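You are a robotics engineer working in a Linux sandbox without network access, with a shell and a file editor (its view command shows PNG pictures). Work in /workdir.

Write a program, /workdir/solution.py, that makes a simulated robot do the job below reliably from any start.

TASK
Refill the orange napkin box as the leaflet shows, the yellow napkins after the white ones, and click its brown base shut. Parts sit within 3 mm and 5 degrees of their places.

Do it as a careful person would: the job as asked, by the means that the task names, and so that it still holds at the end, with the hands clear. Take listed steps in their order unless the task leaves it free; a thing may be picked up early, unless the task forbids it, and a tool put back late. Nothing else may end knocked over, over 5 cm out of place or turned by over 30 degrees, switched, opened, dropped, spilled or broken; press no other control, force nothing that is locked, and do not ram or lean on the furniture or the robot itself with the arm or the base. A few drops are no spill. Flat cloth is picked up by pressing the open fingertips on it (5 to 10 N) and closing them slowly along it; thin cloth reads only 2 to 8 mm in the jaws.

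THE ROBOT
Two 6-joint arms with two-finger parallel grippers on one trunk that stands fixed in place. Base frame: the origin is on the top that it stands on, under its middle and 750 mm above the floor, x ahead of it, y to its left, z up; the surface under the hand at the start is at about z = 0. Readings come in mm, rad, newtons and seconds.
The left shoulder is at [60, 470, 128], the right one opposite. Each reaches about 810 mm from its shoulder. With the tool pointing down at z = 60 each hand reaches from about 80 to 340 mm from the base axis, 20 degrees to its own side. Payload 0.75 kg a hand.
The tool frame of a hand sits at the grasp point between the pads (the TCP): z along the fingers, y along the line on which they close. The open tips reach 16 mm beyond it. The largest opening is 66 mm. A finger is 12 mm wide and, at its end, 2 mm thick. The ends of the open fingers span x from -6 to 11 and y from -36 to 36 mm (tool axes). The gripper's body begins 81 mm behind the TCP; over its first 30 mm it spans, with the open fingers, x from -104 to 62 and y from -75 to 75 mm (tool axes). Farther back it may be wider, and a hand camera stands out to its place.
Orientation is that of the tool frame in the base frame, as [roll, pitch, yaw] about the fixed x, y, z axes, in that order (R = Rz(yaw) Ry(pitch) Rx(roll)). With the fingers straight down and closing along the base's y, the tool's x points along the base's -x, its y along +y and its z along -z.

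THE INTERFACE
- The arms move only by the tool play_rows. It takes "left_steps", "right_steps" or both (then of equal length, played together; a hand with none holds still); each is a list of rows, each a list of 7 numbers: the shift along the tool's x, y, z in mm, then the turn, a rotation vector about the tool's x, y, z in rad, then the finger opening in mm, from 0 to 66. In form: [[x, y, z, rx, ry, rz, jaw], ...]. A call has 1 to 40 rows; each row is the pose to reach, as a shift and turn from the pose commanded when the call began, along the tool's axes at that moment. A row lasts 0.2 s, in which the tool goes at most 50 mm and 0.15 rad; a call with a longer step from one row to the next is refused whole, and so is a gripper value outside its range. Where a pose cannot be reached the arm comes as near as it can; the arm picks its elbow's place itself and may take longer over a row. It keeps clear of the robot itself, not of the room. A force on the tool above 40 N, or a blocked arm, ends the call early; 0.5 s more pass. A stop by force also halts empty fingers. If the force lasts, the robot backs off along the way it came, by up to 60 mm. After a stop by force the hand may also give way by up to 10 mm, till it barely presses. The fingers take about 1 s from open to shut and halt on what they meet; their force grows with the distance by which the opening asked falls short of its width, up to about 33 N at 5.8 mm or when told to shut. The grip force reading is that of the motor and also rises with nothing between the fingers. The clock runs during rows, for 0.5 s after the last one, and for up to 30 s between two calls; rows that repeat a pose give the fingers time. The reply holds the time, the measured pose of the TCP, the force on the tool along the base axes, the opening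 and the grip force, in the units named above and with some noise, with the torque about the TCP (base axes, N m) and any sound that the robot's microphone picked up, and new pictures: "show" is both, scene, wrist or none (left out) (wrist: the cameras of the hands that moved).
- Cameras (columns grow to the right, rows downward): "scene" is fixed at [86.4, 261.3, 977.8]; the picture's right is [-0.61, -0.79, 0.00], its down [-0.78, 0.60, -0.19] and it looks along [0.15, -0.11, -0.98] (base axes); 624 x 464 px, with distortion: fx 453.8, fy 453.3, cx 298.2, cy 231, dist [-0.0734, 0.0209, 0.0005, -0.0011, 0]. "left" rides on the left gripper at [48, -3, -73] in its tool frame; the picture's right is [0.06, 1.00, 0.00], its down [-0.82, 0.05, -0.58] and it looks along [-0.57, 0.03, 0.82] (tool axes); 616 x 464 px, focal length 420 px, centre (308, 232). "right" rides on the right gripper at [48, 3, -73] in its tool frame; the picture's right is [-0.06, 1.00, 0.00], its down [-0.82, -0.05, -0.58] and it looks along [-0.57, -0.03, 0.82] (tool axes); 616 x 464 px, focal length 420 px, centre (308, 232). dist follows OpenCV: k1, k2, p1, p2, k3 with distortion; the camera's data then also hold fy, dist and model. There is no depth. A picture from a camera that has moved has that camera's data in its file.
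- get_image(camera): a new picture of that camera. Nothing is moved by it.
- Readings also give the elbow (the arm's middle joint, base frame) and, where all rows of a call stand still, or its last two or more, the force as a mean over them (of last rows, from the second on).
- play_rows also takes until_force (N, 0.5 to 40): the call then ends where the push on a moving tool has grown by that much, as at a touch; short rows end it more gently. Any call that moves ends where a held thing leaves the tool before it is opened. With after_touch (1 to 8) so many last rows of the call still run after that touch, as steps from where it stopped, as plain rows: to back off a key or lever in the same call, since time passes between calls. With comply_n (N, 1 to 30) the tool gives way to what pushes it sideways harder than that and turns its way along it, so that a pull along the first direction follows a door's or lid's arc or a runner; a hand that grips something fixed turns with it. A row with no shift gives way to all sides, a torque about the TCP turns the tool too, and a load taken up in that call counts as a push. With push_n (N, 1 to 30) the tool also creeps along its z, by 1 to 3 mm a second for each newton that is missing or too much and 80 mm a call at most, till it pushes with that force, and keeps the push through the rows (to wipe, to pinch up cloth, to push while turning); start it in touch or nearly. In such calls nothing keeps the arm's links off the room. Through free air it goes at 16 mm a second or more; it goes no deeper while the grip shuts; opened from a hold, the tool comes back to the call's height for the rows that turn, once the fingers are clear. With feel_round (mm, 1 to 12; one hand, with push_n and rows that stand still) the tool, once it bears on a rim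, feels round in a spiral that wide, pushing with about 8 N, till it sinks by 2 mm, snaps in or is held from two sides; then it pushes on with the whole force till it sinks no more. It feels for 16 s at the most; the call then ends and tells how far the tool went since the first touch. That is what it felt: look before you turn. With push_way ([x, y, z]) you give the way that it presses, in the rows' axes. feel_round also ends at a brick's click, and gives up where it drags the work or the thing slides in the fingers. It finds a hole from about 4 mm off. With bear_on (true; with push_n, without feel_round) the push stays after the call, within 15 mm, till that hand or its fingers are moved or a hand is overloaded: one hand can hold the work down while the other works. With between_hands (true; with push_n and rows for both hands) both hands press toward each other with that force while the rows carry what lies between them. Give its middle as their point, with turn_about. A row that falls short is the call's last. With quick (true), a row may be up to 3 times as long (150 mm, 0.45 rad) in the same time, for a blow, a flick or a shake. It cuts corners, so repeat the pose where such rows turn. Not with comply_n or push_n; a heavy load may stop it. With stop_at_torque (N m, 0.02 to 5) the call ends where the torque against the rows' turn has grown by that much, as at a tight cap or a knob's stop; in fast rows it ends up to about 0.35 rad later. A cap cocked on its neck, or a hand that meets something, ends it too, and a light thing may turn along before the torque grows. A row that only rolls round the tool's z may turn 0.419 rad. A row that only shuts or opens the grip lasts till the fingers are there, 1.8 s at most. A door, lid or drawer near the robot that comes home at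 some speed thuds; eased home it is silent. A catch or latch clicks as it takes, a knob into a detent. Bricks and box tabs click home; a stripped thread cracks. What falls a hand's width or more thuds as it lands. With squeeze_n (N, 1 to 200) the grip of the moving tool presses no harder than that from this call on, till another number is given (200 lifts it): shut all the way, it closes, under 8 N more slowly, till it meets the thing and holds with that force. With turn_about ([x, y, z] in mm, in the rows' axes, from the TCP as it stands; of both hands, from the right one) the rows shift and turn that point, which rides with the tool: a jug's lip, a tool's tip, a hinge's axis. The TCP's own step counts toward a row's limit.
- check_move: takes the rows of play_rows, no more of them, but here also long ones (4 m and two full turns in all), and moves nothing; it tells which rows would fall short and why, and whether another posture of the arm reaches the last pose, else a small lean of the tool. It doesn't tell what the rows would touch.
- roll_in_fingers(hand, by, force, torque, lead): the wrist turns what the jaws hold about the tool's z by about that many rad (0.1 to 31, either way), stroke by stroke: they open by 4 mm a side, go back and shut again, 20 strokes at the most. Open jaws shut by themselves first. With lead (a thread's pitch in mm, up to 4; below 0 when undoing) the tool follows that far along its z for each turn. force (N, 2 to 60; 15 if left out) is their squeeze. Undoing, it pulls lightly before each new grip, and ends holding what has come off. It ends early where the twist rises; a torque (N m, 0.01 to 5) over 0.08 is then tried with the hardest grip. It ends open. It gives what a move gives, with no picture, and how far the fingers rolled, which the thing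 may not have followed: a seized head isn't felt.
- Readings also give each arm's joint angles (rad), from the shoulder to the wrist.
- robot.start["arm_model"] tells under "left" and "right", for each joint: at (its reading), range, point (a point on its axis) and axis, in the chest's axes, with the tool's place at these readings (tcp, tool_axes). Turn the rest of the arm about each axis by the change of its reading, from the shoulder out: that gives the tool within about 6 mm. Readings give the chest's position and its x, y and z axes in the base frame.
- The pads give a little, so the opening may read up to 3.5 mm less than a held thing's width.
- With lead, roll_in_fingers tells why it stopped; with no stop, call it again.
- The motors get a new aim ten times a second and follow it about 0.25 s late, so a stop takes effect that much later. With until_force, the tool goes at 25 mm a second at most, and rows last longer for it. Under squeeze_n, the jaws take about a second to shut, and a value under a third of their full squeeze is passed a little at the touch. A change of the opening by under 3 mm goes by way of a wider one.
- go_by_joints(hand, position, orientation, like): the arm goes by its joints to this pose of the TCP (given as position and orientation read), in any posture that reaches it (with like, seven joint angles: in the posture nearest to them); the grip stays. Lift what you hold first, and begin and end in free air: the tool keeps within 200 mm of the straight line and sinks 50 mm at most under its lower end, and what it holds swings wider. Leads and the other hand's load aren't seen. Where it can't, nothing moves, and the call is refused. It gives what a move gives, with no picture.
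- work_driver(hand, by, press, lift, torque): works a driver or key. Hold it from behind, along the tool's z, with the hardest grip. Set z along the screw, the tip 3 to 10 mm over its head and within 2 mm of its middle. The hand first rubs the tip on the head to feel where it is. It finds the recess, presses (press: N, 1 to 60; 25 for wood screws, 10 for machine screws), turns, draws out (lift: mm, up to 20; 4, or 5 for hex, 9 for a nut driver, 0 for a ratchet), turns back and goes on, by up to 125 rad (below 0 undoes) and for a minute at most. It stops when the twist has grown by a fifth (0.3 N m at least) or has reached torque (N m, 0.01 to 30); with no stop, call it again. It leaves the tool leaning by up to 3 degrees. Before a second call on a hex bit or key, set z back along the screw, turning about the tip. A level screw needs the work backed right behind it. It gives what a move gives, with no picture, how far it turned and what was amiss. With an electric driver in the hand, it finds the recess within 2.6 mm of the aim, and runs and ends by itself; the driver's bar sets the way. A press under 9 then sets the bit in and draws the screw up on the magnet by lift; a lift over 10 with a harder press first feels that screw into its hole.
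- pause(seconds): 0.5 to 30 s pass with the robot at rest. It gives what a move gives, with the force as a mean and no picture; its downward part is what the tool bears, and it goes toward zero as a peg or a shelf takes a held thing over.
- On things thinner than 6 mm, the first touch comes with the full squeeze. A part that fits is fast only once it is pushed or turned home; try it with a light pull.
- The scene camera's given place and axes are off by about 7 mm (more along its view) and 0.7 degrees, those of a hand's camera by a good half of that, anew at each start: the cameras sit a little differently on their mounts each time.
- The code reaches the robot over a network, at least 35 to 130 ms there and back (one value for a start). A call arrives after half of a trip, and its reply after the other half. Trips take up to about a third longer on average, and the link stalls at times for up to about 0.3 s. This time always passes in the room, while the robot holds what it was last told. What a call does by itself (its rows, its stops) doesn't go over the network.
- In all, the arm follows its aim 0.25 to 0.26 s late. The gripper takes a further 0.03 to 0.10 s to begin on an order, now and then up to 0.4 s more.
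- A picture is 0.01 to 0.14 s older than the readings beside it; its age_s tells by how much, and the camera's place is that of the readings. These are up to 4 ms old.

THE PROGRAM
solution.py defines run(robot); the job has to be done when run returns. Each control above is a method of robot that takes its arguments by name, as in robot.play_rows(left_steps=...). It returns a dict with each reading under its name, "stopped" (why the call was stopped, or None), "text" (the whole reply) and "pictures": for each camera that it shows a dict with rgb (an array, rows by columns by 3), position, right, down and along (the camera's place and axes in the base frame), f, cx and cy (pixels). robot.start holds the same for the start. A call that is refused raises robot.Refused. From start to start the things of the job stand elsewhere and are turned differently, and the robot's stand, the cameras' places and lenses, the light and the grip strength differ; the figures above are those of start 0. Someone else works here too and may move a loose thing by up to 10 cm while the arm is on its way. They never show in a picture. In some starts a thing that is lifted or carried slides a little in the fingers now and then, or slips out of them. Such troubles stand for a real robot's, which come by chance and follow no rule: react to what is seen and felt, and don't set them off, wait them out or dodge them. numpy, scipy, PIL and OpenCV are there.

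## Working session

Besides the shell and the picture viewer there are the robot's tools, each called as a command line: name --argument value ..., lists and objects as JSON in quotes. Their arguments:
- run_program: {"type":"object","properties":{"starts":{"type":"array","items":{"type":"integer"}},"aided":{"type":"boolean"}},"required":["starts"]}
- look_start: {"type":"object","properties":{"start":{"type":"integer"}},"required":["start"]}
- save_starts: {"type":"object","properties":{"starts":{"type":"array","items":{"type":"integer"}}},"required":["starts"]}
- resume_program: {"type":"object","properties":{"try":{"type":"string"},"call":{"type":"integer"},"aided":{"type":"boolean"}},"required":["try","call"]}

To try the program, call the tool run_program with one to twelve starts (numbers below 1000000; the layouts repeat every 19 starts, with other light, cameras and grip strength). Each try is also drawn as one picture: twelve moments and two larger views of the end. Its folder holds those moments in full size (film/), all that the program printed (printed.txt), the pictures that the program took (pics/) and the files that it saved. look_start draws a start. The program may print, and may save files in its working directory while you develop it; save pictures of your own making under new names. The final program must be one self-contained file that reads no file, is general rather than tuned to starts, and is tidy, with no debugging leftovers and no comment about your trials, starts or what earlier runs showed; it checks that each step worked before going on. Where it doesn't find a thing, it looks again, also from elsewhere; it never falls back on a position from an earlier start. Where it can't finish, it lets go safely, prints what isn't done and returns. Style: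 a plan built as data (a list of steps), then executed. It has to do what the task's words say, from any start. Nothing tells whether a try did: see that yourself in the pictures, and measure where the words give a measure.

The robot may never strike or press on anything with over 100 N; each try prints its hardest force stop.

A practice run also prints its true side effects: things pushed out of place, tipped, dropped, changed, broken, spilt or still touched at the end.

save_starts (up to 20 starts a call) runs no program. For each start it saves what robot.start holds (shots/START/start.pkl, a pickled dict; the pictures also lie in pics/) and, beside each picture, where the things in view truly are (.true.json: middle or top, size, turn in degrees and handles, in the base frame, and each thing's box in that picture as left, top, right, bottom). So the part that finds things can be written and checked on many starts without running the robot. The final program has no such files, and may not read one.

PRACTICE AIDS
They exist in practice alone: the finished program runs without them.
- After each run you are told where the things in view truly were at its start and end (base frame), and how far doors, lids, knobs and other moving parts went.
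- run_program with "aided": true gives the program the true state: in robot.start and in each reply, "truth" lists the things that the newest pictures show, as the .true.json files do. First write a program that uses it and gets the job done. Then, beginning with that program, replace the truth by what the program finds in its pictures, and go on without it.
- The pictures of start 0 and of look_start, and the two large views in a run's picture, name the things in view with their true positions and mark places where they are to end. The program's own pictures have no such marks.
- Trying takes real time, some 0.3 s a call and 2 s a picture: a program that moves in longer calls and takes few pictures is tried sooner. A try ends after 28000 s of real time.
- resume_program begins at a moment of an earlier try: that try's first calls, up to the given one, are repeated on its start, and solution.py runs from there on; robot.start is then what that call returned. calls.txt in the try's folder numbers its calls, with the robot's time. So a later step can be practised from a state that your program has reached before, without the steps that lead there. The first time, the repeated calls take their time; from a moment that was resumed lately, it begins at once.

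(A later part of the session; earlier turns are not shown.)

run_program --starts '[512,513,514,515,516,517,518,519,520,521,522,524]'

```text
start 512: the program ran to its end; ended at 371 s after 202 calls; force stops 0; side effects: none; picture: runs/034_start512/film.png
truly, at the start (base frame, mm): orange napkin box middle [268.0, -55.0, 30.0], turned -38.0 degrees; white napkin wad middle [327.0, 476.0, 61.0], turned -94.0 degrees; white napkin wad middle [324.0, 428.0, 61.0], turned -94.0 degrees; yellow napkin wad middle [322.0, 380.0, 61.0], turned -94.0 degrees; lifter plate middle [340.0, 259.0, 15.0], turned 68.0 degrees; brown snap base middle [310.0, 144.0, 36.0], turned -93.0 degrees; open paper napkin middle [340.0, -480.0, 1.0], its own corners [[243.0, -368.0, 0.0], [228.0, -577.0, 0.0], [437.0, -592.0, 0.0], [452.0, -383.0, 0.0]], 100% lying open; spray bottle middle [590.0, -560.0, 135.0], turned 110.0 degrees; spray bottle trigger middle [603.0, -594.0, 225.0], turned to -0.0 degrees (shut 0.0, open 20.0); sponge middle [560.0, -410.0, 16.0]; standing paper napkin middle [349.0, -240.0, 90.0], its own corners [[348.0, -208.0, 40.0], [353.0, -272.0, 40.0], [355.0, -282.0, 138.0], [342.0, -198.0, 138.0]], 8% lying open; full napkin box middle [350.0, -240.0, 35.0], turned -82.0 degrees; full napkin box base middle [350.0, -240.0, 7.0], turned -82.0 degrees; pepper shaker middle [580.0, -270.0, 44.0], turned -90.0 degrees; refill board middle [317.0, 286.0, 19.0], turned -93.0 degrees; salt shaker middle [570.0, -200.0, 44.0], turned -90.0 degrees
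truly, at the end (base frame, mm): orange napkin box middle [271.0, -52.0, 30.0], turned -37.0 degrees; brown snap base middle [271.0, -52.0, 58.0], turned -127.0 degrees; standing paper napkin middle [349.0, -240.0, 90.0], its own corners [[348.0, -208.0, 40.0], [353.0, -272.0, 40.0], [355.0, -282.0, 138.0], [342.0, -198.0, 138.0]], 8% lying open; open paper napkin middle [340.0, -480.0, 1.0], its own corners [[243.0, -368.0, 0.0], [228.0, -577.0, 0.0], [437.0, -592.0, 0.0], [452.0, -383.0, 0.0]], 100% lying open; refill board middle [317.0, 287.0, 19.0], turned -93.0 degrees; full napkin box middle [350.0, -240.0, 35.0], turned -82.0 degrees; full napkin box base middle [350.0, -240.0, 7.0], turned -82.0 degrees; napkin box base middle [490.0, 471.0, 7.0], turned -93.0 degrees; napkin wrapper middle [288.0, 738.0, 19.0]; spray bottle trigger middle [603.0, -594.0, 225.0], turned to -0.0 degrees (shut 0.0, open 20.0); napkin stack middle [285.0, 746.0, 17.0]; sponge middle [560.0, -410.0, 16.0]; spray bottle middle [590.0, -560.0, 135.0], turned 110.0 degrees; pepper shaker middle [580.0, -270.0, 44.0], turned -90.0 degrees
truly, parts that move: spray bottle trigger turns from 0 (shut) to 20 (open) degrees: -0 at the start, -0 to -0 on the way, -0 at the end
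The box is refilled and its base is shut.

start 513: the program ran to its end; ended at 372 s after 211 calls; force stops 0; side effects: none; picture: runs/034_start513/film.png
truly, at the start (base frame, mm): orange napkin box middle [305.0, -72.0, 30.0], turned -120.0 degrees; white napkin wad middle [334.0, 484.0, 61.0], turned -90.0 degrees; white napkin wad middle [333.0, 436.0, 61.0], turned -90.0 degrees; yellow napkin wad middle [332.0, 388.0, 61.0], turned -90.0 degrees; lifter plate middle [297.0, 307.0, 15.0], turned -174.0 degrees; brown snap base middle [326.0, 152.0, 36.0], turned -91.0 degrees; open paper napkin middle [340.0, -480.0, 1.0], its own corners [[243.0, -368.0, 0.0], [228.0, -577.0, 0.0], [437.0, -592.0, 0.0], [452.0, -383.0, 0.0]], 100% lying open; spray bottle middle [590.0, -560.0, 135.0], turned 110.0 degrees; spray bottle trigger middle [603.0, -594.0, 225.0], turned to -0.0 degrees (shut 0.0, open 20.0); sponge middle [560.0, -410.0, 16.0]; standing paper napkin middle [349.0, -240.0, 90.0], its own corners [[348.0, -208.0, 40.0], [353.0, -272.0, 40.0], [355.0, -282.0, 138.0], [342.0, -198.0, 138.0]], 8% lying open; full napkin box middle [350.0, -240.0, 35.0], turned -82.0 degrees; boxed napkin stack middle [350.0, -240.0, 22.0]; full napkin box base middle [350.0, -240.0, 7.0], turned -82.0 degrees; pepper shaker middle [580.0, -270.0, 44.0], turned -90.0 degrees; refill board middle [330.0, 294.0, 19.0], turned -91.0 degrees
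truly, at the end (base frame, mm): orange napkin box middle [306.0, -76.0, 30.0], turned -119.0 degrees; lifter plate middle [307.0, -75.0, 51.0], turned 151.0 degrees; brown snap base middle [306.0, -76.0, 58.0], turned -119.0 degrees; standing paper napkin middle [349.0, -240.0, 90.0], its own corners [[348.0, -208.0, 40.0], [353.0, -272.0, 40.0], [355.0, -282.0, 138.0], [342.0, -198.0, 138.0]], 8% lying open; open paper napkin middle [340.0, -480.0, 1.0], its own corners [[243.0, -368.0, 0.0], [228.0, -577.0, 0.0], [437.0, -592.0, 0.0], [452.0, -383.0, 0.0]], 100% lying open; refill board middle [330.0, 294.0, 19.0], turned -91.0 degrees; full napkin box middle [350.0, -240.0, 35.0], turned -82.0 degrees; boxed napkin stack middle [350.0, -240.0, 22.0]; full napkin box base middle [350.0, -240.0, 7.0], turned -82.0 degrees; napkin box base middle [504.0, 435.0, 7.0], turned -88.0 degrees; spray bottle trigger middle [603.0, -594.0, 225.0], turned to -0.0 degrees (shut 0.0, open 20.0); napkin wrapper middle [288.0, 738.0, 19.0]; sponge middle [560.0, -410.0, 16.0]; spray bottle middle [590.0, -560.0, 135.0], turned 110.0 degrees; napkin stack middle [285.0, 746.0, 17.0]; pepper shaker middle [580.0, -270.0, 44.0], turned -90.0 degrees
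truly, parts that move: spray bottle trigger turns from 0 (shut) to 20 (open) degrees: -0 at the start, -0 to -0 on the way, -0 at the end
The box is refilled and its base is shut.

start 514: the program ran to its end; ended at 396 s after 209 calls; force stops 0; side effects: none; picture: runs/034_start514/film.png
truly, at the start (base frame, mm): orange napkin box middle [273.0, -48.0, 30.0], turned -103.0 degrees; white napkin wad middle [271.0, 496.0, 61.0], turned -94.0 degrees; white napkin wad middle [269.0, 448.0, 61.0], turned -94.0 degrees; yellow napkin wad middle [265.0, 400.0, 61.0], turned -94.0 degrees; lifter plate middle [290.0, 279.0, 15.0], turned 156.0 degrees; brown snap base middle [252.0, 165.0, 36.0], turned -93.0 degrees; spray bottle middle [540.0, -560.0, 135.0], turned 110.0 degrees; sponge middle [510.0, -410.0, 16.0]; open paper napkin middle [290.0, -480.0, 1.0], its own corners [[193.0, -368.0, 0.0], [178.0, -577.0, 0.0], [387.0, -592.0, 0.0], [402.0, -383.0, 0.0]], 100% lying open; standing paper napkin middle [299.0, -240.0, 90.0], its own corners [[298.0, -208.0, 40.0], [303.0, -272.0, 40.0], [305.0, -282.0, 138.0], [292.0, -198.0, 138.0]], 8% lying open; pepper shaker middle [530.0, -270.0, 44.0], turned -90.0 degrees; full napkin box middle [300.0, -240.0, 35.0], turned -82.0 degrees; boxed napkin stack middle [300.0, -240.0, 22.0]; full napkin box base middle [300.0, -240.0, 7.0], turned -82.0 degrees; salt shaker middle [520.0, -200.0, 44.0], turned -90.0 degrees; refill board middle [260.0, 306.0, 19.0], turned -93.0 degrees
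truly, at the end (base frame, mm): orange napkin box middle [275.0, -50.0, 30.0], turned -102.0 degrees; lifter plate middle [275.0, -51.0, 51.0], turned 168.0 degrees; brown snap base middle [275.0, -50.0, 58.0], turned -102.0 degrees; standing paper napkin middle [299.0, -240.0, 90.0], its own corners [[298.0, -208.0, 40.0], [303.0, -272.0, 40.0], [305.0, -282.0, 138.0], [292.0, -198.0, 138.0]], 8% lying open; open paper napkin middle [290.0, -480.0, 1.0], its own corners [[193.0, -368.0, 0.0], [178.0, -577.0, 0.0], [387.0, -592.0, 0.0], [402.0, -383.0, 0.0]], 100% lying open; refill board middle [260.0, 306.0, 19.0], turned -93.0 degrees; full napkin box middle [300.0, -240.0, 35.0], turned -82.0 degrees; boxed napkin stack middle [300.0, -240.0, 22.0]; napkin box base middle [442.0, 490.0, 7.0], turned -98.0 degrees; full napkin box base middle [300.0, -240.0, 7.0], turned -82.0 degrees; spray bottle trigger middle [553.0, -594.0, 225.0], turned to -0.0 degrees (shut 0.0, open 20.0); spray bottle middle [540.0, -560.0, 135.0], turned 110.0 degrees; sponge middle [510.0, -410.0, 16.0]; napkin wrapper middle [238.0, 738.0, 19.0]; napkin stack middle [235.0, 746.0, 17.0]; pepper shaker middle [530.0, -270.0, 44.0], turned -90.0 degrees
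truly, parts that move: spray bottle trigger turns from 0 (shut) to 20 (open) degrees: -0 at the start, -0 to -0 on the way, -0 at the end
The box is refilled and its base is shut.

start 515: the program ran to its end; ended at 356 s after 197 calls; force stops 0; side effects: none; picture: runs/034_start515/film.png
truly, at the start (base frame, mm): orange napkin box middle [208.0, -71.0, 30.0], turned -144.0 degrees; white napkin wad middle [261.0, 454.0, 61.0], turned -89.0 degrees; white napkin wad middle [260.0, 407.0, 61.0], turned -89.0 degrees; yellow napkin wad middle [260.0, 359.0, 61.0], turned -89.0 degrees; lifter plate middle [240.0, 270.0, 15.0], turned -68.0 degrees; brown snap base middle [260.0, 123.0, 36.0], turned -90.0 degrees; spray bottle middle [540.0, -560.0, 135.0], turned 110.0 degrees; sponge middle [510.0, -410.0, 16.0]; napkin box base middle [431.0, 471.0, 7.0], turned -95.0 degrees; open paper napkin middle [290.0, -480.0, 1.0], its own corners [[193.0, -368.0, 0.0], [178.0, -577.0, 0.0], [387.0, -592.0, 0.0], [402.0, -383.0, 0.0]], 100% lying open; standing paper napkin middle [299.0, -240.0, 90.0], its own corners [[298.0, -208.0, 40.0], [303.0, -272.0, 40.0], [305.0, -282.0, 138.0], [292.0, -198.0, 138.0]], 8% lying open; pepper shaker middle [530.0, -270.0, 44.0], turned -90.0 degrees; full napkin box middle [300.0, -240.0, 35.0], turned -82.0 degrees; boxed napkin stack middle [300.0, -240.0, 22.0]; refill board middle [260.0, 265.0, 19.0], turned -90.0 degrees; full napkin box base middle [300.0, -240.0, 7.0], turned -82.0 degrees
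truly, at the end (base frame, mm): orange napkin box middle [207.0, -73.0, 30.0], turned -145.0 degrees; lifter plate middle [207.0, -73.0, 51.0], turned -145.0 degrees; brown snap base middle [207.0, -73.0, 58.0], turned -55.0 degrees; standing paper napkin middle [299.0, -240.0, 90.0], its own corners [[298.0, -208.0, 40.0], [303.0, -272.0, 40.0], [305.0, -282.0, 138.0], [292.0, -198.0, 138.0]], 8% lying open; open paper napkin middle [290.0, -480.0, 1.0], its own corners [[193.0, -368.0, 0.0], [178.0, -577.0, 0.0], [387.0, -592.0, 0.0], [402.0, -383.0, 0.0]], 100% lying open; full napkin box middle [300.0, -240.0, 35.0], turned -82.0 degrees; boxed napkin stack middle [300.0, -240.0, 22.0]; refill board middle [260.0, 265.0, 19.0], turned -90.0 degrees; napkin box base middle [431.0, 471.0, 7.0], turned -95.0 degrees; full napkin box base middle [300.0, -240.0, 7.0], turned -82.0 degrees; spray bottle trigger middle [553.0, -594.0, 225.0], turned to -0.0 degrees (shut 0.0, open 20.0); sponge middle [510.0, -410.0, 16.0]; spray bottle middle [540.0, -560.0, 135.0], turned 110.0 degrees; napkin wrapper middle [238.0, 738.0, 19.0]; napkin stack middle [235.0, 746.0, 17.0]; pepper shaker middle [530.0, -270.0, 44.0], turned -90.0 degrees
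truly, parts that move: spray bottle trigger turns from 0 (shut) to 20 (open) degrees: -0 at the start, -0 to -0 on the way, -0 at the end
The box is refilled and its base is shut.

start 516: the program ran to its end; ended at 453 s after 238 calls; force stops 0; side effects: none; picture: runs/034_start516/film.png
truly, at the start (base frame, mm): orange napkin box middle [221.0, -128.0, 30.0], turned -151.0 degrees; white napkin wad middle [310.0, 405.0, 61.0], turned -90.0 degrees; white napkin wad middle [310.0, 357.0, 61.0], turned -90.0 degrees; yellow napkin wad middle [310.0, 309.0, 61.0], turned -90.0 degrees; lifter plate middle [305.0, 192.0, 15.0], turned -179.0 degrees; brown snap base middle [310.0, 73.0, 36.0], turned -90.0 degrees; refill board middle [310.0, 215.0, 19.0], turned -90.0 degrees; napkin box leaflet middle [534.0, 53.0, 133.0], turned -92.0 degrees; full napkin box middle [350.0, -290.0, 35.0], turned -82.0 degrees; napkin box base middle [484.0, 462.0, 7.0], turned -103.0 degrees; full napkin box base middle [350.0, -290.0, 7.0], turned -82.0 degrees; napkin box middle [632.0, 404.0, 30.0], turned -109.0 degrees; salt shaker middle [570.0, -250.0, 44.0], turned -90.0 degrees
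truly, at the end (base frame, mm): orange napkin box middle [226.0, -129.0, 30.0], turned -152.0 degrees; lifter plate middle [225.0, -128.0, 51.0], turned 119.0 degrees; brown snap base middle [226.0, -129.0, 58.0], turned -62.0 degrees; standing paper napkin middle [349.0, -290.0, 90.0], its own corners [[348.0, -258.0, 40.0], [353.0, -322.0, 40.0], [355.0, -332.0, 138.0], [342.0, -248.0, 138.0]], 8% lying open; full napkin box middle [350.0, -290.0, 35.0], turned -82.0 degrees; open paper napkin middle [340.0, -530.0, 1.0], its own corners [[243.0, -418.0, 0.0], [228.0, -627.0, 0.0], [437.0, -642.0, 0.0], [452.0, -433.0, 0.0]], 100% lying open; boxed napkin stack middle [350.0, -290.0, 22.0]; full napkin box base middle [350.0, -290.0, 7.0], turned -82.0 degrees; refill board middle [310.0, 215.0, 19.0], turned -90.0 degrees; napkin box base middle [484.0, 462.0, 7.0], turned -103.0 degrees; napkin wrapper middle [288.0, 688.0, 19.0]; napkin stack middle [285.0, 696.0, 17.0]; sponge middle [560.0, -460.0, 16.0]; pepper shaker middle [580.0, -320.0, 44.0], turned -90.0 degrees; spray bottle middle [590.0, -610.0, 135.0], turned 110.0 degrees; salt shaker middle [570.0, -250.0, 44.0], turned -90.0 degrees
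lay the lifter plate on the wads: the left arm was stopped: stopped (left hand): the held thing left the tool; the commanded pose is now the measured one
The box is refilled and its base is shut.

start 517: the program ran to its end; ended at 354 s after 200 calls; force stops 0; side effects: none; picture: runs/034_start517/film.png
truly, at the start (base frame, mm): orange napkin box middle [264.0, -95.0, 30.0], turned -75.0 degrees; white napkin wad middle [249.0, 439.0, 61.0], turned -91.0 degrees; white napkin wad middle [250.0, 391.0, 61.0], turned -90.0 degrees; yellow napkin wad middle [252.0, 343.0, 61.0], turned -90.0 degrees; lifter plate middle [305.0, 248.0, 15.0], turned -47.0 degrees; brown snap base middle [261.0, 107.0, 36.0], turned -88.0 degrees; spray bottle middle [540.0, -610.0, 135.0], turned 110.0 degrees; standing paper napkin middle [299.0, -290.0, 90.0], its own corners [[298.0, -258.0, 40.0], [303.0, -322.0, 40.0], [305.0, -332.0, 138.0], [292.0, -248.0, 138.0]], 8% lying open; refill board middle [255.0, 249.0, 19.0], turned -88.0 degrees; sponge middle [510.0, -460.0, 16.0]; open paper napkin middle [290.0, -530.0, 1.0], its own corners [[193.0, -418.0, 0.0], [178.0, -627.0, 0.0], [387.0, -642.0, 0.0], [402.0, -433.0, 0.0]], 100% lying open; full napkin box middle [300.0, -290.0, 35.0], turned -82.0 degrees; pepper shaker middle [530.0, -320.0, 44.0], turned -90.0 degrees; boxed napkin stack middle [300.0, -290.0, 22.0]; full napkin box base middle [300.0, -290.0, 7.0], turned -82.0 degrees; napkin box leaflet middle [502.0, 41.0, 133.0], turned -89.0 degrees
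truly, at the end (base frame, mm): orange napkin box middle [267.0, -97.0, 30.0], turned -74.0 degrees; lifter plate middle [266.0, -96.0, 51.0], turned -165.0 degrees; brown snap base middle [267.0, -97.0, 58.0], turned -74.0 degrees; standing paper napkin middle [299.0, -290.0, 90.0], its own corners [[298.0, -258.0, 40.0], [303.0, -322.0, 40.0], [305.0, -332.0, 138.0], [292.0, -248.0, 138.0]], 8% lying open; full napkin box middle [300.0, -290.0, 35.0], turned -82.0 degrees; boxed napkin stack middle [300.0, -290.0, 22.0]; open paper napkin middle [290.0, -530.0, 1.0], its own corners [[193.0, -418.0, 0.0], [178.0, -627.0, 0.0], [387.0, -642.0, 0.0], [402.0, -433.0, 0.0]], 100% lying open; full napkin box base middle [300.0, -290.0, 7.0], turned -82.0 degrees; refill board middle [255.0, 250.0, 19.0], turned -88.0 degrees; napkin box base middle [449.0, 432.0, 7.0], turned -111.0 degrees; napkin wrapper middle [238.0, 688.0, 19.0]; sponge middle [510.0, -460.0, 16.0]; spray bottle trigger middle [553.0, -644.0, 225.0], turned to -0.0 degrees (shut 0.0, open 20.0); pepper shaker middle [530.0, -320.0, 44.0], turned -90.0 degrees; spray bottle middle [540.0, -610.0, 135.0], turned 110.0 degrees; salt shaker middle [520.0, -250.0, 44.0], turned -90.0 degrees
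truly, parts that move: spray bottle trigger turns from 0 (shut) to 20 (open) degrees: -0 at the start, -0 to -0 on the way, -0 at the end
The box is refilled and its base is shut.

start 518: the program ran to its end; ended at 346 s after 189 calls; force stops 0; side effects: none; picture: runs/034_start518/film.png
truly, at the start (base frame, mm): orange napkin box middle [261.0, -56.0, 30.0], turned -142.0 degrees; white napkin wad middle [252.0, 491.0, 61.0], turned -88.0 degrees; white napkin wad middle [253.0, 443.0, 61.0], turned -89.0 degrees; yellow napkin wad middle [256.0, 395.0, 61.0], turned -88.0 degrees; lifter plate middle [288.0, 303.0, 15.0], turned -53.0 degrees; brown snap base middle [268.0, 159.0, 36.0], turned -87.0 degrees; spray bottle middle [540.0, -560.0, 135.0], turned 110.0 degrees; sponge middle [510.0, -410.0, 16.0]; open paper napkin middle [290.0, -480.0, 1.0], its own corners [[193.0, -368.0, 0.0], [178.0, -577.0, 0.0], [387.0, -592.0, 0.0], [402.0, -383.0, 0.0]], 100% lying open; standing paper napkin middle [299.0, -240.0, 90.0], its own corners [[298.0, -208.0, 40.0], [303.0, -272.0, 40.0], [305.0, -282.0, 138.0], [292.0, -198.0, 138.0]], 8% lying open; pepper shaker middle [530.0, -270.0, 44.0], turned -90.0 degrees; full napkin box middle [300.0, -240.0, 35.0], turned -82.0 degrees; boxed napkin stack middle [300.0, -240.0, 22.0]; full napkin box base middle [300.0, -240.0, 7.0], turned -82.0 degrees; refill board middle [261.0, 301.0, 19.0], turned -87.0 degrees; salt shaker middle [520.0, -200.0, 44.0], turned -90.0 degrees
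truly, at the end (base frame, mm): orange napkin box middle [263.0, -54.0, 30.0], turned -141.0 degrees; lifter plate middle [264.0, -56.0, 51.0], turned -141.0 degrees; brown snap base middle [263.0, -54.0, 58.0], turned -51.0 degrees; standing paper napkin middle [299.0, -240.0, 90.0], its own corners [[298.0, -208.0, 40.0], [303.0, -272.0, 40.0], [305.0, -282.0, 138.0], [292.0, -198.0, 138.0]], 8% lying open; open paper napkin middle [290.0, -480.0, 1.0], its own corners [[193.0, -368.0, 0.0], [178.0, -577.0, 0.0], [387.0, -592.0, 0.0], [402.0, -383.0, 0.0]], 100% lying open; refill board middle [261.0, 301.0, 19.0], turned -87.0 degrees; full napkin box middle [300.0, -240.0, 35.0], turned -82.0 degrees; boxed napkin stack middle [300.0, -240.0, 22.0]; napkin box base middle [452.0, 464.0, 7.0], turned -84.0 degrees; full napkin box base middle [300.0, -240.0, 7.0], turned -82.0 degrees; spray bottle middle [540.0, -560.0, 135.0], turned 110.0 degrees; sponge middle [510.0, -410.0, 16.0]; napkin wrapper middle [238.0, 738.0, 19.0]; napkin stack middle [235.0, 746.0, 17.0]; pepper shaker middle [530.0, -270.0, 44.0], turned -90.0 degrees; salt shaker middle [520.0, -200.0, 44.0], turned -90.0 degrees
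The box is refilled and its base is shut.

start 519: the program ran to its end; ended at 354 s after 195 calls; force stops 0; side effects: none; picture: runs/034_start519/film.png
truly, at the start (base frame, mm): orange napkin box middle [270.0, -95.0, 30.0], turned 35.0 degrees; white napkin wad middle [334.0, 432.0, 61.0], turned -97.0 degrees; white napkin wad middle [329.0, 384.0, 61.0], turned -97.0 degrees; yellow napkin wad middle [324.0, 336.0, 61.0], turned -97.0 degrees; lifter plate middle [344.0, 216.0, 15.0], turned 10.0 degrees; brown snap base middle [301.0, 102.0, 36.0], turned -96.0 degrees; napkin box leaflet middle [530.0, 44.0, 133.0], turned -93.0 degrees; refill board middle [315.0, 243.0, 19.0], turned -96.0 degrees; standing paper napkin middle [349.0, -290.0, 90.0], its own corners [[348.0, -258.0, 40.0], [353.0, -322.0, 40.0], [355.0, -332.0, 138.0], [342.0, -248.0, 138.0]], 8% lying open; full napkin box middle [350.0, -290.0, 35.0], turned -82.0 degrees; full napkin box base middle [350.0, -290.0, 7.0], turned -82.0 degrees; napkin box base middle [501.0, 403.0, 7.0], turned -84.0 degrees; salt shaker middle [570.0, -250.0, 44.0], turned -90.0 degrees
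truly, at the end (base frame, mm): orange napkin box middle [273.0, -94.0, 30.0], turned 36.0 degrees; lifter plate middle [273.0, -96.0, 51.0], turned -53.0 degrees; brown snap base middle [273.0, -94.0, 58.0], turned -54.0 degrees; standing paper napkin middle [349.0, -290.0, 90.0], its own corners [[348.0, -258.0, 40.0], [353.0, -322.0, 40.0], [355.0, -332.0, 138.0], [342.0, -248.0, 138.0]], 8% lying open; full napkin box middle [350.0, -290.0, 35.0], turned -82.0 degrees; open paper napkin middle [340.0, -530.0, 1.0], its own corners [[243.0, -418.0, 0.0], [228.0, -627.0, 0.0], [437.0, -642.0, 0.0], [452.0, -433.0, 0.0]], 100% lying open; boxed napkin stack middle [350.0, -290.0, 22.0]; full napkin box base middle [350.0, -290.0, 7.0], turned -82.0 degrees; refill board middle [315.0, 243.0, 19.0], turned -96.0 degrees; napkin wrapper middle [288.0, 688.0, 19.0]; napkin box base middle [501.0, 403.0, 7.0], turned -84.0 degrees; sponge middle [560.0, -460.0, 16.0]; pepper shaker middle [580.0, -320.0, 44.0], turned -90.0 degrees; spray bottle middle [590.0, -610.0, 135.0], turned 110.0 degrees; salt shaker middle [570.0, -250.0, 44.0], turned -90.0 degrees
The box is refilled and its base is shut.

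start 520: the program ran to its end; ended at 317 s after 179 calls; force stops 0; side effects: none; picture: runs/034_start520/film.png
truly, at the start (base frame, mm): orange napkin box middle [260.0, -104.0, 30.0], turned 80.0 degrees; white napkin wad middle [262.0, 437.0, 61.0], turned -88.0 degrees; white napkin wad middle [264.0, 389.0, 61.0], turned -89.0 degrees; yellow napkin wad middle [266.0, 341.0, 61.0], turned -89.0 degrees; lifter plate middle [293.0, 250.0, 15.0], turned -123.0 degrees; brown snap base middle [276.0, 106.0, 36.0], turned -88.0 degrees; spray bottle middle [540.0, -610.0, 135.0], turned 110.0 degrees; napkin box base middle [448.0, 342.0, 7.0], turned -82.0 degrees; sponge middle [510.0, -460.0, 16.0]; refill board middle [270.0, 248.0, 19.0], turned -88.0 degrees; open paper napkin middle [290.0, -530.0, 1.0], its own corners [[193.0, -418.0, 0.0], [178.0, -627.0, 0.0], [387.0, -642.0, 0.0], [402.0, -433.0, 0.0]], 100% lying open; pepper shaker middle [530.0, -320.0, 44.0], turned -90.0 degrees; salt shaker middle [520.0, -250.0, 44.0], turned -90.0 degrees; napkin box middle [606.0, 338.0, 30.0], turned -89.0 degrees; napkin box leaflet middle [501.0, 39.0, 133.0], turned -89.0 degrees
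truly, at the end (base frame, mm): orange napkin box middle [262.0, -106.0, 30.0], turned 80.0 degrees; lifter plate middle [262.0, -105.0, 51.0], turned -100.0 degrees; brown snap base middle [262.0, -106.0, 58.0], turned -100.0 degrees; standing paper napkin middle [299.0, -290.0, 90.0], its own corners [[298.0, -258.0, 40.0], [303.0, -322.0, 40.0], [305.0, -332.0, 138.0], [292.0, -248.0, 138.0]], 8% lying open; full napkin box middle [300.0, -290.0, 35.0], turned -82.0 degrees; boxed napkin stack middle [300.0, -290.0, 22.0]; open paper napkin middle [290.0, -530.0, 1.0], its own corners [[193.0, -418.0, 0.0], [178.0, -627.0, 0.0], [387.0, -642.0, 0.0], [402.0, -433.0, 0.0]], 100% lying open; full napkin box base middle [300.0, -290.0, 7.0], turned -82.0 degrees; refill board middle [270.0, 248.0, 19.0], turned -88.0 degrees; napkin box base middle [448.0, 342.0, 7.0], turned -82.0 degrees; napkin wrapper middle [238.0, 688.0, 19.0]; napkin stack middle [235.0, 696.0, 17.0]; sponge middle [510.0, -460.0, 16.0]; pepper shaker middle [530.0, -320.0, 44.0], turned -90.0 degrees; spray bottle middle [540.0, -610.0, 135.0], turned 110.0 degrees; salt shaker middle [520.0, -250.0, 44.0], turned -90.0 degrees
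The box is refilled and its base is shut.

start 521: the program ran to its end; ended at 336 s after 189 calls; force stops 0; side effects: none; picture: runs/034_start521/film.png
truly, at the start (base frame, mm): orange napkin box middle [227.0, -100.0, 30.0], turned 85.0 degrees; white napkin wad middle [242.0, 412.0, 61.0], turned -85.0 degrees; white napkin wad middle [246.0, 364.0, 61.0], turned -85.0 degrees; yellow napkin wad middle [250.0, 317.0, 61.0], turned -85.0 degrees; lifter plate middle [259.0, 196.0, 15.0], turned 74.0 degrees; brown snap base middle [270.0, 81.0, 36.0], turned -85.0 degrees; napkin box leaflet middle [481.0, 82.0, 133.0], turned -97.0 degrees; refill board middle [258.0, 223.0, 19.0], turned -85.0 degrees; standing paper napkin middle [299.0, -290.0, 90.0], its own corners [[298.0, -258.0, 40.0], [303.0, -322.0, 40.0], [305.0, -332.0, 138.0], [292.0, -248.0, 138.0]], 8% lying open; full napkin box middle [300.0, -290.0, 35.0], turned -82.0 degrees; full napkin box base middle [300.0, -290.0, 7.0], turned -82.0 degrees; salt shaker middle [520.0, -250.0, 44.0], turned -90.0 degrees; napkin box base middle [446.0, 456.0, 7.0], turned -98.0 degrees; pepper shaker middle [530.0, -320.0, 44.0], turned -90.0 degrees
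truly, at the end (base frame, mm): orange napkin box middle [230.0, -102.0, 30.0], turned 87.0 degrees; lifter plate middle [231.0, -101.0, 51.0], turned 86.0 degrees; brown snap base middle [230.0, -102.0, 58.0], turned -93.0 degrees; standing paper napkin middle [299.0, -290.0, 90.0], its own corners [[298.0, -258.0, 40.0], [303.0, -322.0, 40.0], [305.0, -332.0, 138.0], [292.0, -248.0, 138.0]], 8% lying open; full napkin box middle [300.0, -290.0, 35.0], turned -82.0 degrees; boxed napkin stack middle [300.0, -290.0, 22.0]; open paper napkin middle [290.0, -530.0, 1.0], its own corners [[193.0, -418.0, 0.0], [178.0, -627.0, 0.0], [387.0, -642.0, 0.0], [402.0, -433.0, 0.0]], 100% lying open; full napkin box base middle [300.0, -290.0, 7.0], turned -82.0 degrees; napkin box base middle [446.0, 456.0, 7.0], turned -98.0 degrees; refill board middle [258.0, 223.0, 19.0], turned -85.0 degrees; napkin wrapper middle [238.0, 688.0, 19.0]; napkin stack middle [235.0, 696.0, 17.0]; sponge middle [510.0, -460.0, 16.0]; pepper shaker middle [530.0, -320.0, 44.0], turned -90.0 degrees; spray bottle middle [540.0, -610.0, 135.0], turned 110.0 degrees; salt shaker middle [520.0, -250.0, 44.0], turned -90.0 degrees
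The box is refilled and its base is shut.

start 522: the program ran to its end; ended at 312 s after 178 calls; force stops 0; side effects: none; picture: runs/034_start522/film.png
truly, at the start (base frame, mm): orange napkin box middle [211.0, -47.0, 30.0], turned 10.0 degrees; white napkin wad middle [338.0, 472.0, 61.0], turned -96.0 degrees; white napkin wad middle [331.0, 424.0, 61.0], turned -96.0 degrees; yellow napkin wad middle [323.0, 377.0, 61.0], turned -96.0 degrees; lifter plate middle [234.0, 272.0, 15.0], turned 178.0 degrees; brown snap base middle [285.0, 144.0, 36.0], turned -99.0 degrees; open paper napkin middle [340.0, -480.0, 1.0], its own corners [[243.0, -368.0, 0.0], [228.0, -577.0, 0.0], [437.0, -592.0, 0.0], [452.0, -383.0, 0.0]], 100% lying open; spray bottle middle [590.0, -560.0, 135.0], turned 110.0 degrees; spray bottle trigger middle [603.0, -594.0, 225.0], turned to -0.0 degrees (shut 0.0, open 20.0); sponge middle [560.0, -410.0, 16.0]; standing paper napkin middle [349.0, -240.0, 90.0], its own corners [[348.0, -208.0, 40.0], [353.0, -272.0, 40.0], [355.0, -282.0, 138.0], [342.0, -198.0, 138.0]], 8% lying open; full napkin box middle [350.0, -240.0, 35.0], turned -82.0 degrees; boxed napkin stack middle [350.0, -240.0, 22.0]; refill board middle [308.0, 284.0, 19.0], turned -99.0 degrees; full napkin box base middle [350.0, -240.0, 7.0], turned -82.0 degrees; pepper shaker middle [580.0, -270.0, 44.0], turned -90.0 degrees
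truly, at the end (base frame, mm): orange napkin box middle [213.0, -50.0, 30.0], turned 10.0 degrees; lifter plate middle [213.0, -50.0, 51.0], turned 100.0 degrees; brown snap base middle [213.0, -50.0, 58.0], turned -80.0 degrees; standing paper napkin middle [349.0, -240.0, 90.0], its own corners [[348.0, -208.0, 40.0], [353.0, -272.0, 40.0], [355.0, -282.0, 138.0], [342.0, -198.0, 138.0]], 8% lying open; open paper napkin middle [340.0, -480.0, 1.0], its own corners [[243.0, -368.0, 0.0], [228.0, -577.0, 0.0], [437.0, -592.0, 0.0], [452.0, -383.0, 0.0]], 100% lying open; refill board middle [308.0, 284.0, 19.0], turned -99.0 degrees; full napkin box middle [350.0, -240.0, 35.0], turned -82.0 degrees; boxed napkin stack middle [350.0, -240.0, 22.0]; full napkin box base middle [350.0, -240.0, 7.0], turned -82.0 degrees; napkin box base middle [496.0, 462.0, 7.0], turned -91.0 degrees; napkin wrapper middle [288.0, 738.0, 19.0]; napkin stack middle [285.0, 746.0, 17.0]; spray bottle trigger middle [603.0, -594.0, 225.0], turned to -0.0 degrees (shut 0.0, open 20.0); sponge middle [560.0, -410.0, 16.0]; spray bottle middle [590.0, -560.0, 135.0], turned 110.0 degrees; pepper shaker middle [580.0, -270.0, 44.0], turned -90.0 degrees
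truly, parts that move: spray bottle trigger turns from 0 (shut) to 20 (open) degrees: -0 at the start, -0 to -0 on the way, -0 at the end
The box is refilled and its base is shut.

start 524: the program ran to its end; ended at 332 s after 183 calls; force stops 0; side effects: none; picture: runs/034_start524/film.png
truly, at the start (base frame, mm): orange napkin box middle [175.0, -116.0, 30.0], turned -84.0 degrees; white napkin wad middle [249.0, 435.0, 61.0], turned -83.0 degrees; white napkin wad middle [253.0, 387.0, 61.0], turned -83.0 degrees; yellow napkin wad middle [257.0, 339.0, 61.0], turned -83.0 degrees; lifter plate middle [193.0, 239.0, 15.0], turned 128.0 degrees; brown snap base middle [275.0, 104.0, 36.0], turned -86.0 degrees; sponge middle [510.0, -460.0, 16.0]; spray bottle middle [540.0, -610.0, 135.0], turned 110.0 degrees; spray bottle trigger middle [553.0, -644.0, 225.0], turned to -0.0 degrees (shut 0.0, open 20.0); standing paper napkin middle [299.0, -290.0, 90.0], its own corners [[298.0, -258.0, 40.0], [303.0, -322.0, 40.0], [305.0, -332.0, 138.0], [292.0, -248.0, 138.0]], 8% lying open; open paper napkin middle [290.0, -530.0, 1.0], its own corners [[193.0, -418.0, 0.0], [178.0, -627.0, 0.0], [387.0, -642.0, 0.0], [402.0, -433.0, 0.0]], 100% lying open; full napkin box middle [300.0, -290.0, 35.0], turned -82.0 degrees; pepper shaker middle [530.0, -320.0, 44.0], turned -90.0 degrees; boxed napkin stack middle [300.0, -290.0, 22.0]; full napkin box base middle [300.0, -290.0, 7.0], turned -82.0 degrees; salt shaker middle [520.0, -250.0, 44.0], turned -90.0 degrees
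truly, at the end (base frame, mm): orange napkin box middle [178.0, -119.0, 30.0], turned -82.0 degrees; lifter plate middle [177.0, -119.0, 51.0], turned -172.0 degrees; brown snap base middle [178.0, -119.0, 58.0], turned -83.0 degrees; standing paper napkin middle [299.0, -290.0, 90.0], its own corners [[298.0, -258.0, 40.0], [303.0, -322.0, 40.0], [305.0, -332.0, 138.0], [292.0, -248.0, 138.0]], 8% lying open; full napkin box middle [300.0, -290.0, 35.0], turned -82.0 degrees; open paper napkin middle [290.0, -530.0, 1.0], its own corners [[193.0, -418.0, 0.0], [178.0, -627.0, 0.0], [387.0, -642.0, 0.0], [402.0, -433.0, 0.0]], 100% lying open; boxed napkin stack middle [300.0, -290.0, 22.0]; full napkin box base middle [300.0, -290.0, 7.0], turned -82.0 degrees; refill board middle [264.0, 246.0, 19.0], turned -86.0 degrees; napkin box base middle [452.0, 376.0, 7.0], turned -86.0 degrees; napkin wrapper middle [238.0, 688.0, 19.0]; napkin stack middle [235.0, 696.0, 17.0]; sponge middle [510.0, -460.0, 16.0]; spray bottle trigger middle [553.0, -644.0, 225.0], turned to -0.0 degrees (shut 0.0, open 20.0); pepper shaker middle [530.0, -320.0, 44.0], turned -90.0 degrees; spray bottle middle [540.0, -610.0, 135.0], turned 110.0 degrees
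truly, parts that move: spray bottle trigger turns from 0 (shut) to 20 (open) degrees: -0 at the start, -0 to -0 on the way, -0 at the end
The box is refilled and its base is shut.
```

```bash
cd /workdir; cat dev/chk.py; sed -n 1,200p dev/dbg.py | grep -n "truth" ; for s in 512 513 514 515 516 517 518 519 520 521 522 524; do echo $s $(grep get_image runs/034_start$s/calls.txt | tail -1) '|' $(tail -1 runs/034_start$s/calls.txt); done
```

```text
import sys,glob,pickle,re,numpy as np
for d in [d for p in sys.argv[1:] for d in sorted(glob.glob('/workdir/runs/'+p+'*'),key=lambda d:(d.split('/')[-1][:3],int(d.split('start')[-1])))]:
    start,log=pickle.load(open(d+'/log.pkl','rb')); last={}
    for i,(n,k,r) in enumerate(log):
        T=r.get('truth') or []
        b=[t for t in T if t['name']=='orange napkin box']
        if not b: continue
        b=b[0]
        for t in T:
            if 'centre' in t and any(n in t['name'] for n in ('wad','lifter','brown')):
                e=np.subtract(t['centre'],b['centre'])+[0,0,30]
                if np.hypot(*e[:2])<15 and e[2]<62 and min(t['tilt'],180-t['tilt'])<4 or (abs(t['tilt']-90)<4 and 0):
                    key=t['name'][0]+(str(int(e[2]>17)) if 'white' in t['name'] else '')
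                    last[key]=(np.hypot(*e[:2]),e[2],(t['yaw']-b['yaw']+45)%90-45,i+1)
    txt=open(d+'/dbg.txt').read()
    print(d.split('/')[-1],' '.join('%s:%.1f/z%d/%d°@%d'%(k,*v) for k,v in last.items()),'| dab',txt.count('  dab'),'rests',txt.count('rest miss'),'meas',txt.count('MEASURE'),'trouble',txt.count('TROUBLE'),'snap' in txt,'thud' in txt)
4:_DBG = {'n': 0, 'log': [], 'on': True, 'last': None, 'truth': {}, 'out': []}
21:def dbg_truth(*names):
29:            if np.hypot(*d[:2]) < 150: dbg('   truth', t['name'], 'rel', d + [0, 0, 30], 'yaw', (t['yaw'] - b['yaw'] + 45) % 90 - 45, 'tilt', t['tilt'], 'box', b['centre'], b['yaw'])
32:        s._r = robot; s.start = robot.start; s.Refused = robot.Refused; _DBG['last'] = robot.start.get('truth')
37:            if r.get('truth'): _DBG['last'] = r['truth']
38:            extra = [l for l in r['text'].split('\n') if not l.startswith(('left_', 'right_', 'chest', 'time_s', 'left joints', 'right joints', 'stops so far', 'taken', 'truth', 'pictures'))]
512 198 362.7 s get_image | 202 370.5 s play_rows
513 207 365.0 s get_image | 211 372.3 s play_rows
514 205 388.4 s get_image | 209 396.0 s play_rows
515 192 347.6 s get_image | 196 355.5 s play_rows
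516 233 445.0 s get_image | 237 452.7 s play_rows
517 196 346.4 s get_image | 200 353.6 s play_rows
518 184 338.5 s get_image | 188 346.3 s play_rows
519 190 346.4 s get_image | 194 354.1 s play_rows
520 175 310.0 s get_image | 179 317.1 s play_rows
521 185 328.8 s get_image | 189 336.1 s play_rows
522 174 304.6 s get_image | 178 311.8 s play_rows
524 179 323.9 s get_image | 183 331.5 s play_rows
```

```bash
cd /workdir; cat > dev/layers.py <<'E'
import sys,glob,json,cv2,numpy as np
# last right picture of each layer, cropped round the box
rows=[]
for d in sorted(glob.glob(f'/workdir/runs/{sys.argv[1]}_start*')):
    fs=sorted(glob.glob(d+'/pics/*.png')); names=[f.split('_')[-1][:-4] for f in fs]
    groups=[]
    for i,f in enumerate(fs):
        if names[i]=='right' and (i+1==len(fs) or names[i+1]!='right') and i>2 and names[i-1]=='right' and names[i-2]=='right': groups.append(f)
    groups=groups[:3]+groups[-2:]
    ims=[]
    for f in groups:
        im=cv2.imread(f)[60:340,168:448]; im=cv2.resize((255*(im/255)**.85).astype(np.uint8),(160,160),interpolation=cv2.INTER_AREA)
        cv2.putText(im,d[-3:]+'/'+f.split('/')[-1][:3],(2,12),0,.4,(0,255,0),1); ims.append(im)
    rows.append(np.hstack(ims))
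h=len(rows)//2
cv2.imwrite('/workdir/v/a.png',np.hstack([np.vstack(rows[:h]),np.vstack(rows[h:])]))
E
python3 dev/layers.py 034
```

```text
(no output)
```

View /workdir/v/a.png

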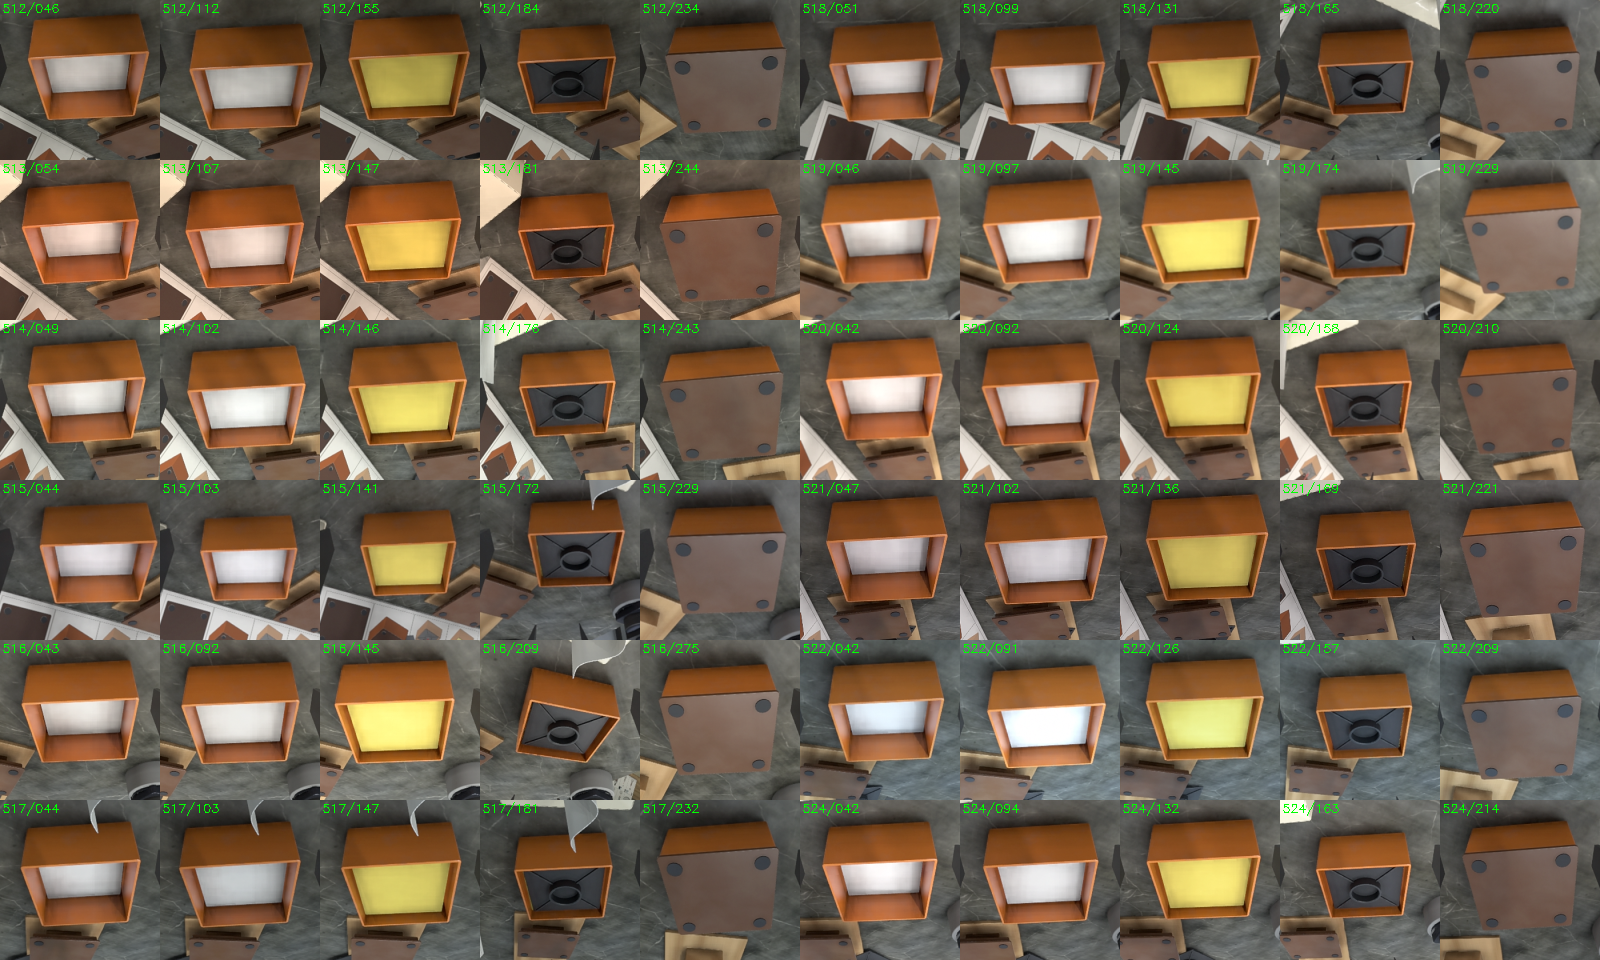

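```bash
cd /workdir; cat > dev/probe_end.py <<'E'
import numpy as np
def run(robot):
    T = list(robot.start.get('truth') or [])
    for camera in ('right', 'scene'):
        T += robot.get_image(camera=camera).get('truth') or []
    box = [t for t in T if t['name'] == 'orange napkin box'][0]
    seen = {}
    for t in T:
        if 'centre' in t and any(n in t['name'] for n in ('wad', 'lifter', 'brown')):
            e = np.subtract(t['centre'], box['centre']) + [0, 0, 30]
            seen[t['name'], int(e[2])] = 'off %.1f yaw %d tilt %d' % (np.hypot(*e[:2]), (t['yaw'] - box['yaw'] + 45) % 90 - 45, t['tilt'])
    for k in sorted(seen, key=lambda k: k[1]):
        print(k, seen[k])
E
cp dev/probe_end.py solution.py
```

```text
(no output)
```

resume_program --try "034_start524" --call 179 --aided true

```text
start 524: the program ran to its end; ended at 324 s after 2 calls; force stops 0; side effects: none; picture: runs/035_start524/film.png
truly, at the start (base frame, mm): orange napkin box middle [175.0, -116.0, 30.0], turned -84.0 degrees; white napkin wad middle [249.0, 435.0, 61.0], turned -83.0 degrees; white napkin wad middle [253.0, 387.0, 61.0], turned -83.0 degrees; yellow napkin wad middle [257.0, 339.0, 61.0], turned -83.0 degrees; lifter plate middle [193.0, 239.0, 15.0], turned 128.0 degrees; brown snap base middle [275.0, 104.0, 36.0], turned -86.0 degrees; sponge middle [510.0, -460.0, 16.0]; spray bottle middle [540.0, -610.0, 135.0], turned 110.0 degrees; spray bottle trigger middle [553.0, -644.0, 225.0], turned to -0.0 degrees (shut 0.0, open 20.0); standing paper napkin middle [299.0, -290.0, 90.0], its own corners [[298.0, -258.0, 40.0], [303.0, -322.0, 40.0], [305.0, -332.0, 138.0], [292.0, -248.0, 138.0]], 8% lying open; open paper napkin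 middle [290.0, -530.0, 1.0], its own corners [[193.0, -418.0, 0.0], [178.0, -627.0, 0.0], [387.0, -642.0, 0.0], [402.0, -433.0, 0.0]], 100% lying open; full napkin box middle [300.0, -290.0, 35.0], turned -82.0 degrees; pepper shaker middle [530.0, -320.0, 44.0], turned -90.0 degrees; boxed napkin stack middle [300.0, -290.0, 22.0]; full napkin box base middle [300.0, -290.0, 7.0], turned -82.0 degrees; salt shaker middle [520.0, -250.0, 44.0], turned -90.0 degrees
truly, at the end (base frame, mm): orange napkin box middle [178.0, -119.0, 30.0], turned -82.0 degrees; brown snap base middle [178.0, -119.0, 58.0], turned -83.0 degrees; standing paper napkin middle [299.0, -290.0, 90.0], its own corners [[298.0, -258.0, 40.0], [303.0, -322.0, 40.0], [305.0, -332.0, 138.0], [292.0, -248.0, 138.0]], 8% lying open; full napkin box middle [300.0, -290.0, 35.0], turned -82.0 degrees; full napkin box base middle [300.0, -290.0, 7.0], turned -82.0 degrees; refill board middle [264.0, 246.0, 19.0], turned -86.0 degrees; napkin box base middle [452.0, 376.0, 7.0], turned -86.0 degrees; napkin wrapper middle [238.0, 688.0, 19.0]; napkin stack middle [235.0, 696.0, 17.0]; open paper napkin middle [290.0, -530.0, 1.0], its own corners [[193.0, -418.0, 0.0], [178.0, -627.0, 0.0], [387.0, -642.0, 0.0], [402.0, -433.0, 0.0]], 100% lying open; salt shaker middle [520.0, -250.0, 44.0], turned -90.0 degrees; pepper shaker middle [530.0, -320.0, 44.0], turned -90.0 degrees; sponge middle [510.0, -460.0, 16.0]; napkin box middle [610.0, 362.0, 30.0], turned -93.0 degrees
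truly, parts that move: spray bottle trigger turns from 0 (shut) to 20 (open) degrees: -0 at the start, -0 to -0 on the way, -0 at the end
('white napkin wad', 9) off 1.0 yaw -1 tilt 0
('white napkin wad', 23) off 1.4 yaw -1 tilt 0
('yellow napkin wad', 37) off 2.2 yaw -1 tilt 0
('lifter plate', 51) off 1.0 yaw 0 tilt 0
('brown snap base', 58) off 0.0 yaw -1 tilt 0
```

resume_program --try "034_start522" --call 174 --aided true

```text
start 522: the program ran to its end; ended at 305 s after 2 calls; force stops 0; side effects: none; picture: runs/036_start522/film.png
truly, at the start (base frame, mm): orange napkin box middle [211.0, -47.0, 30.0], turned 10.0 degrees; white napkin wad middle [338.0, 472.0, 61.0], turned -96.0 degrees; white napkin wad middle [331.0, 424.0, 61.0], turned -96.0 degrees; yellow napkin wad middle [323.0, 377.0, 61.0], turned -96.0 degrees; lifter plate middle [234.0, 272.0, 15.0], turned 178.0 degrees; brown snap base middle [285.0, 144.0, 36.0], turned -99.0 degrees; open paper napkin middle [340.0, -480.0, 1.0], its own corners [[243.0, -368.0, 0.0], [228.0, -577.0, 0.0], [437.0, -592.0, 0.0], [452.0, -383.0, 0.0]], 100% lying open; spray bottle middle [590.0, -560.0, 135.0], turned 110.0 degrees; spray bottle trigger middle [603.0, -594.0, 225.0], turned to -0.0 degrees (shut 0.0, open 20.0); sponge middle [560.0, -410.0, 16.0]; standing paper napkin middle [349.0, -240.0, 90.0], its own corners [[348.0, -208.0, 40.0], [353.0, -272.0, 40.0], [355.0, -282.0, 138.0], [342.0, -198.0, 138.0]], 8% lying open; full napkin box middle [350.0, -240.0, 35.0], turned -82.0 degrees; boxed napkin stack middle [350.0, -240.0, 22.0]; refill board middle [308.0, 284.0, 19.0], turned -99.0 degrees; full napkin box base middle [350.0, -240.0, 7.0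], turned -82.0 degrees; pepper shaker middle [580.0, -270.0, 44.0], turned -90.0 degrees
truly, at the end (base frame, mm): orange napkin box middle [213.0, -50.0, 30.0], turned 10.0 degrees; white napkin wad middle [213.0, -51.0, 23.0], turned -80.0 degrees; white napkin wad middle [213.0, -50.0, 9.0], turned -80.0 degrees; yellow napkin wad middle [212.0, -49.0, 37.0], turned -80.0 degrees; lifter plate middle [213.0, -50.0, 51.0], turned 100.0 degrees; brown snap base middle [213.0, -50.0, 58.0], turned -80.0 degrees; standing paper napkin middle [349.0, -240.0, 90.0], its own corners [[348.0, -208.0, 40.0], [353.0, -272.0, 40.0], [355.0, -282.0, 138.0], [342.0, -198.0, 138.0]], 8% lying open; full napkin box middle [350.0, -240.0, 35.0], turned -82.0 degrees; boxed napkin stack middle [350.0, -240.0, 22.0]; full napkin box base middle [350.0, -240.0, 7.0], turned -82.0 degrees; refill board middle [308.0, 284.0, 19.0], turned -99.0 degrees; napkin box base middle [496.0, 462.0, 7.0], turned -91.0 degrees; salt shaker middle [570.0, -200.0, 44.0], turned -90.0 degrees; open paper napkin middle [340.0, -480.0, 1.0], its own corners [[243.0, -368.0, 0.0], [228.0, -577.0, 0.0], [437.0, -592.0, 0.0], [452.0, -383.0, 0.0]], 100% lying open; pepper shaker middle [580.0, -270.0, 44.0], turned -90.0 degrees; napkin wrapper middle [288.0, 738.0, 19.0]
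truly, parts that move: spray bottle trigger turns from 0 (shut) to 20 (open) degrees: -0 at the start, -0 to -0 on the way, -0 at the end
('white napkin wad', 9) off 0.0 yaw 0 tilt 180
('white napkin wad', 23) off 1.0 yaw 0 tilt 180
('yellow napkin wad', 37) off 1.4 yaw 0 tilt 0
('lifter plate', 51) off 0.0 yaw 0 tilt 0
('brown snap base', 58) off 0.0 yaw 0 tilt 0
```

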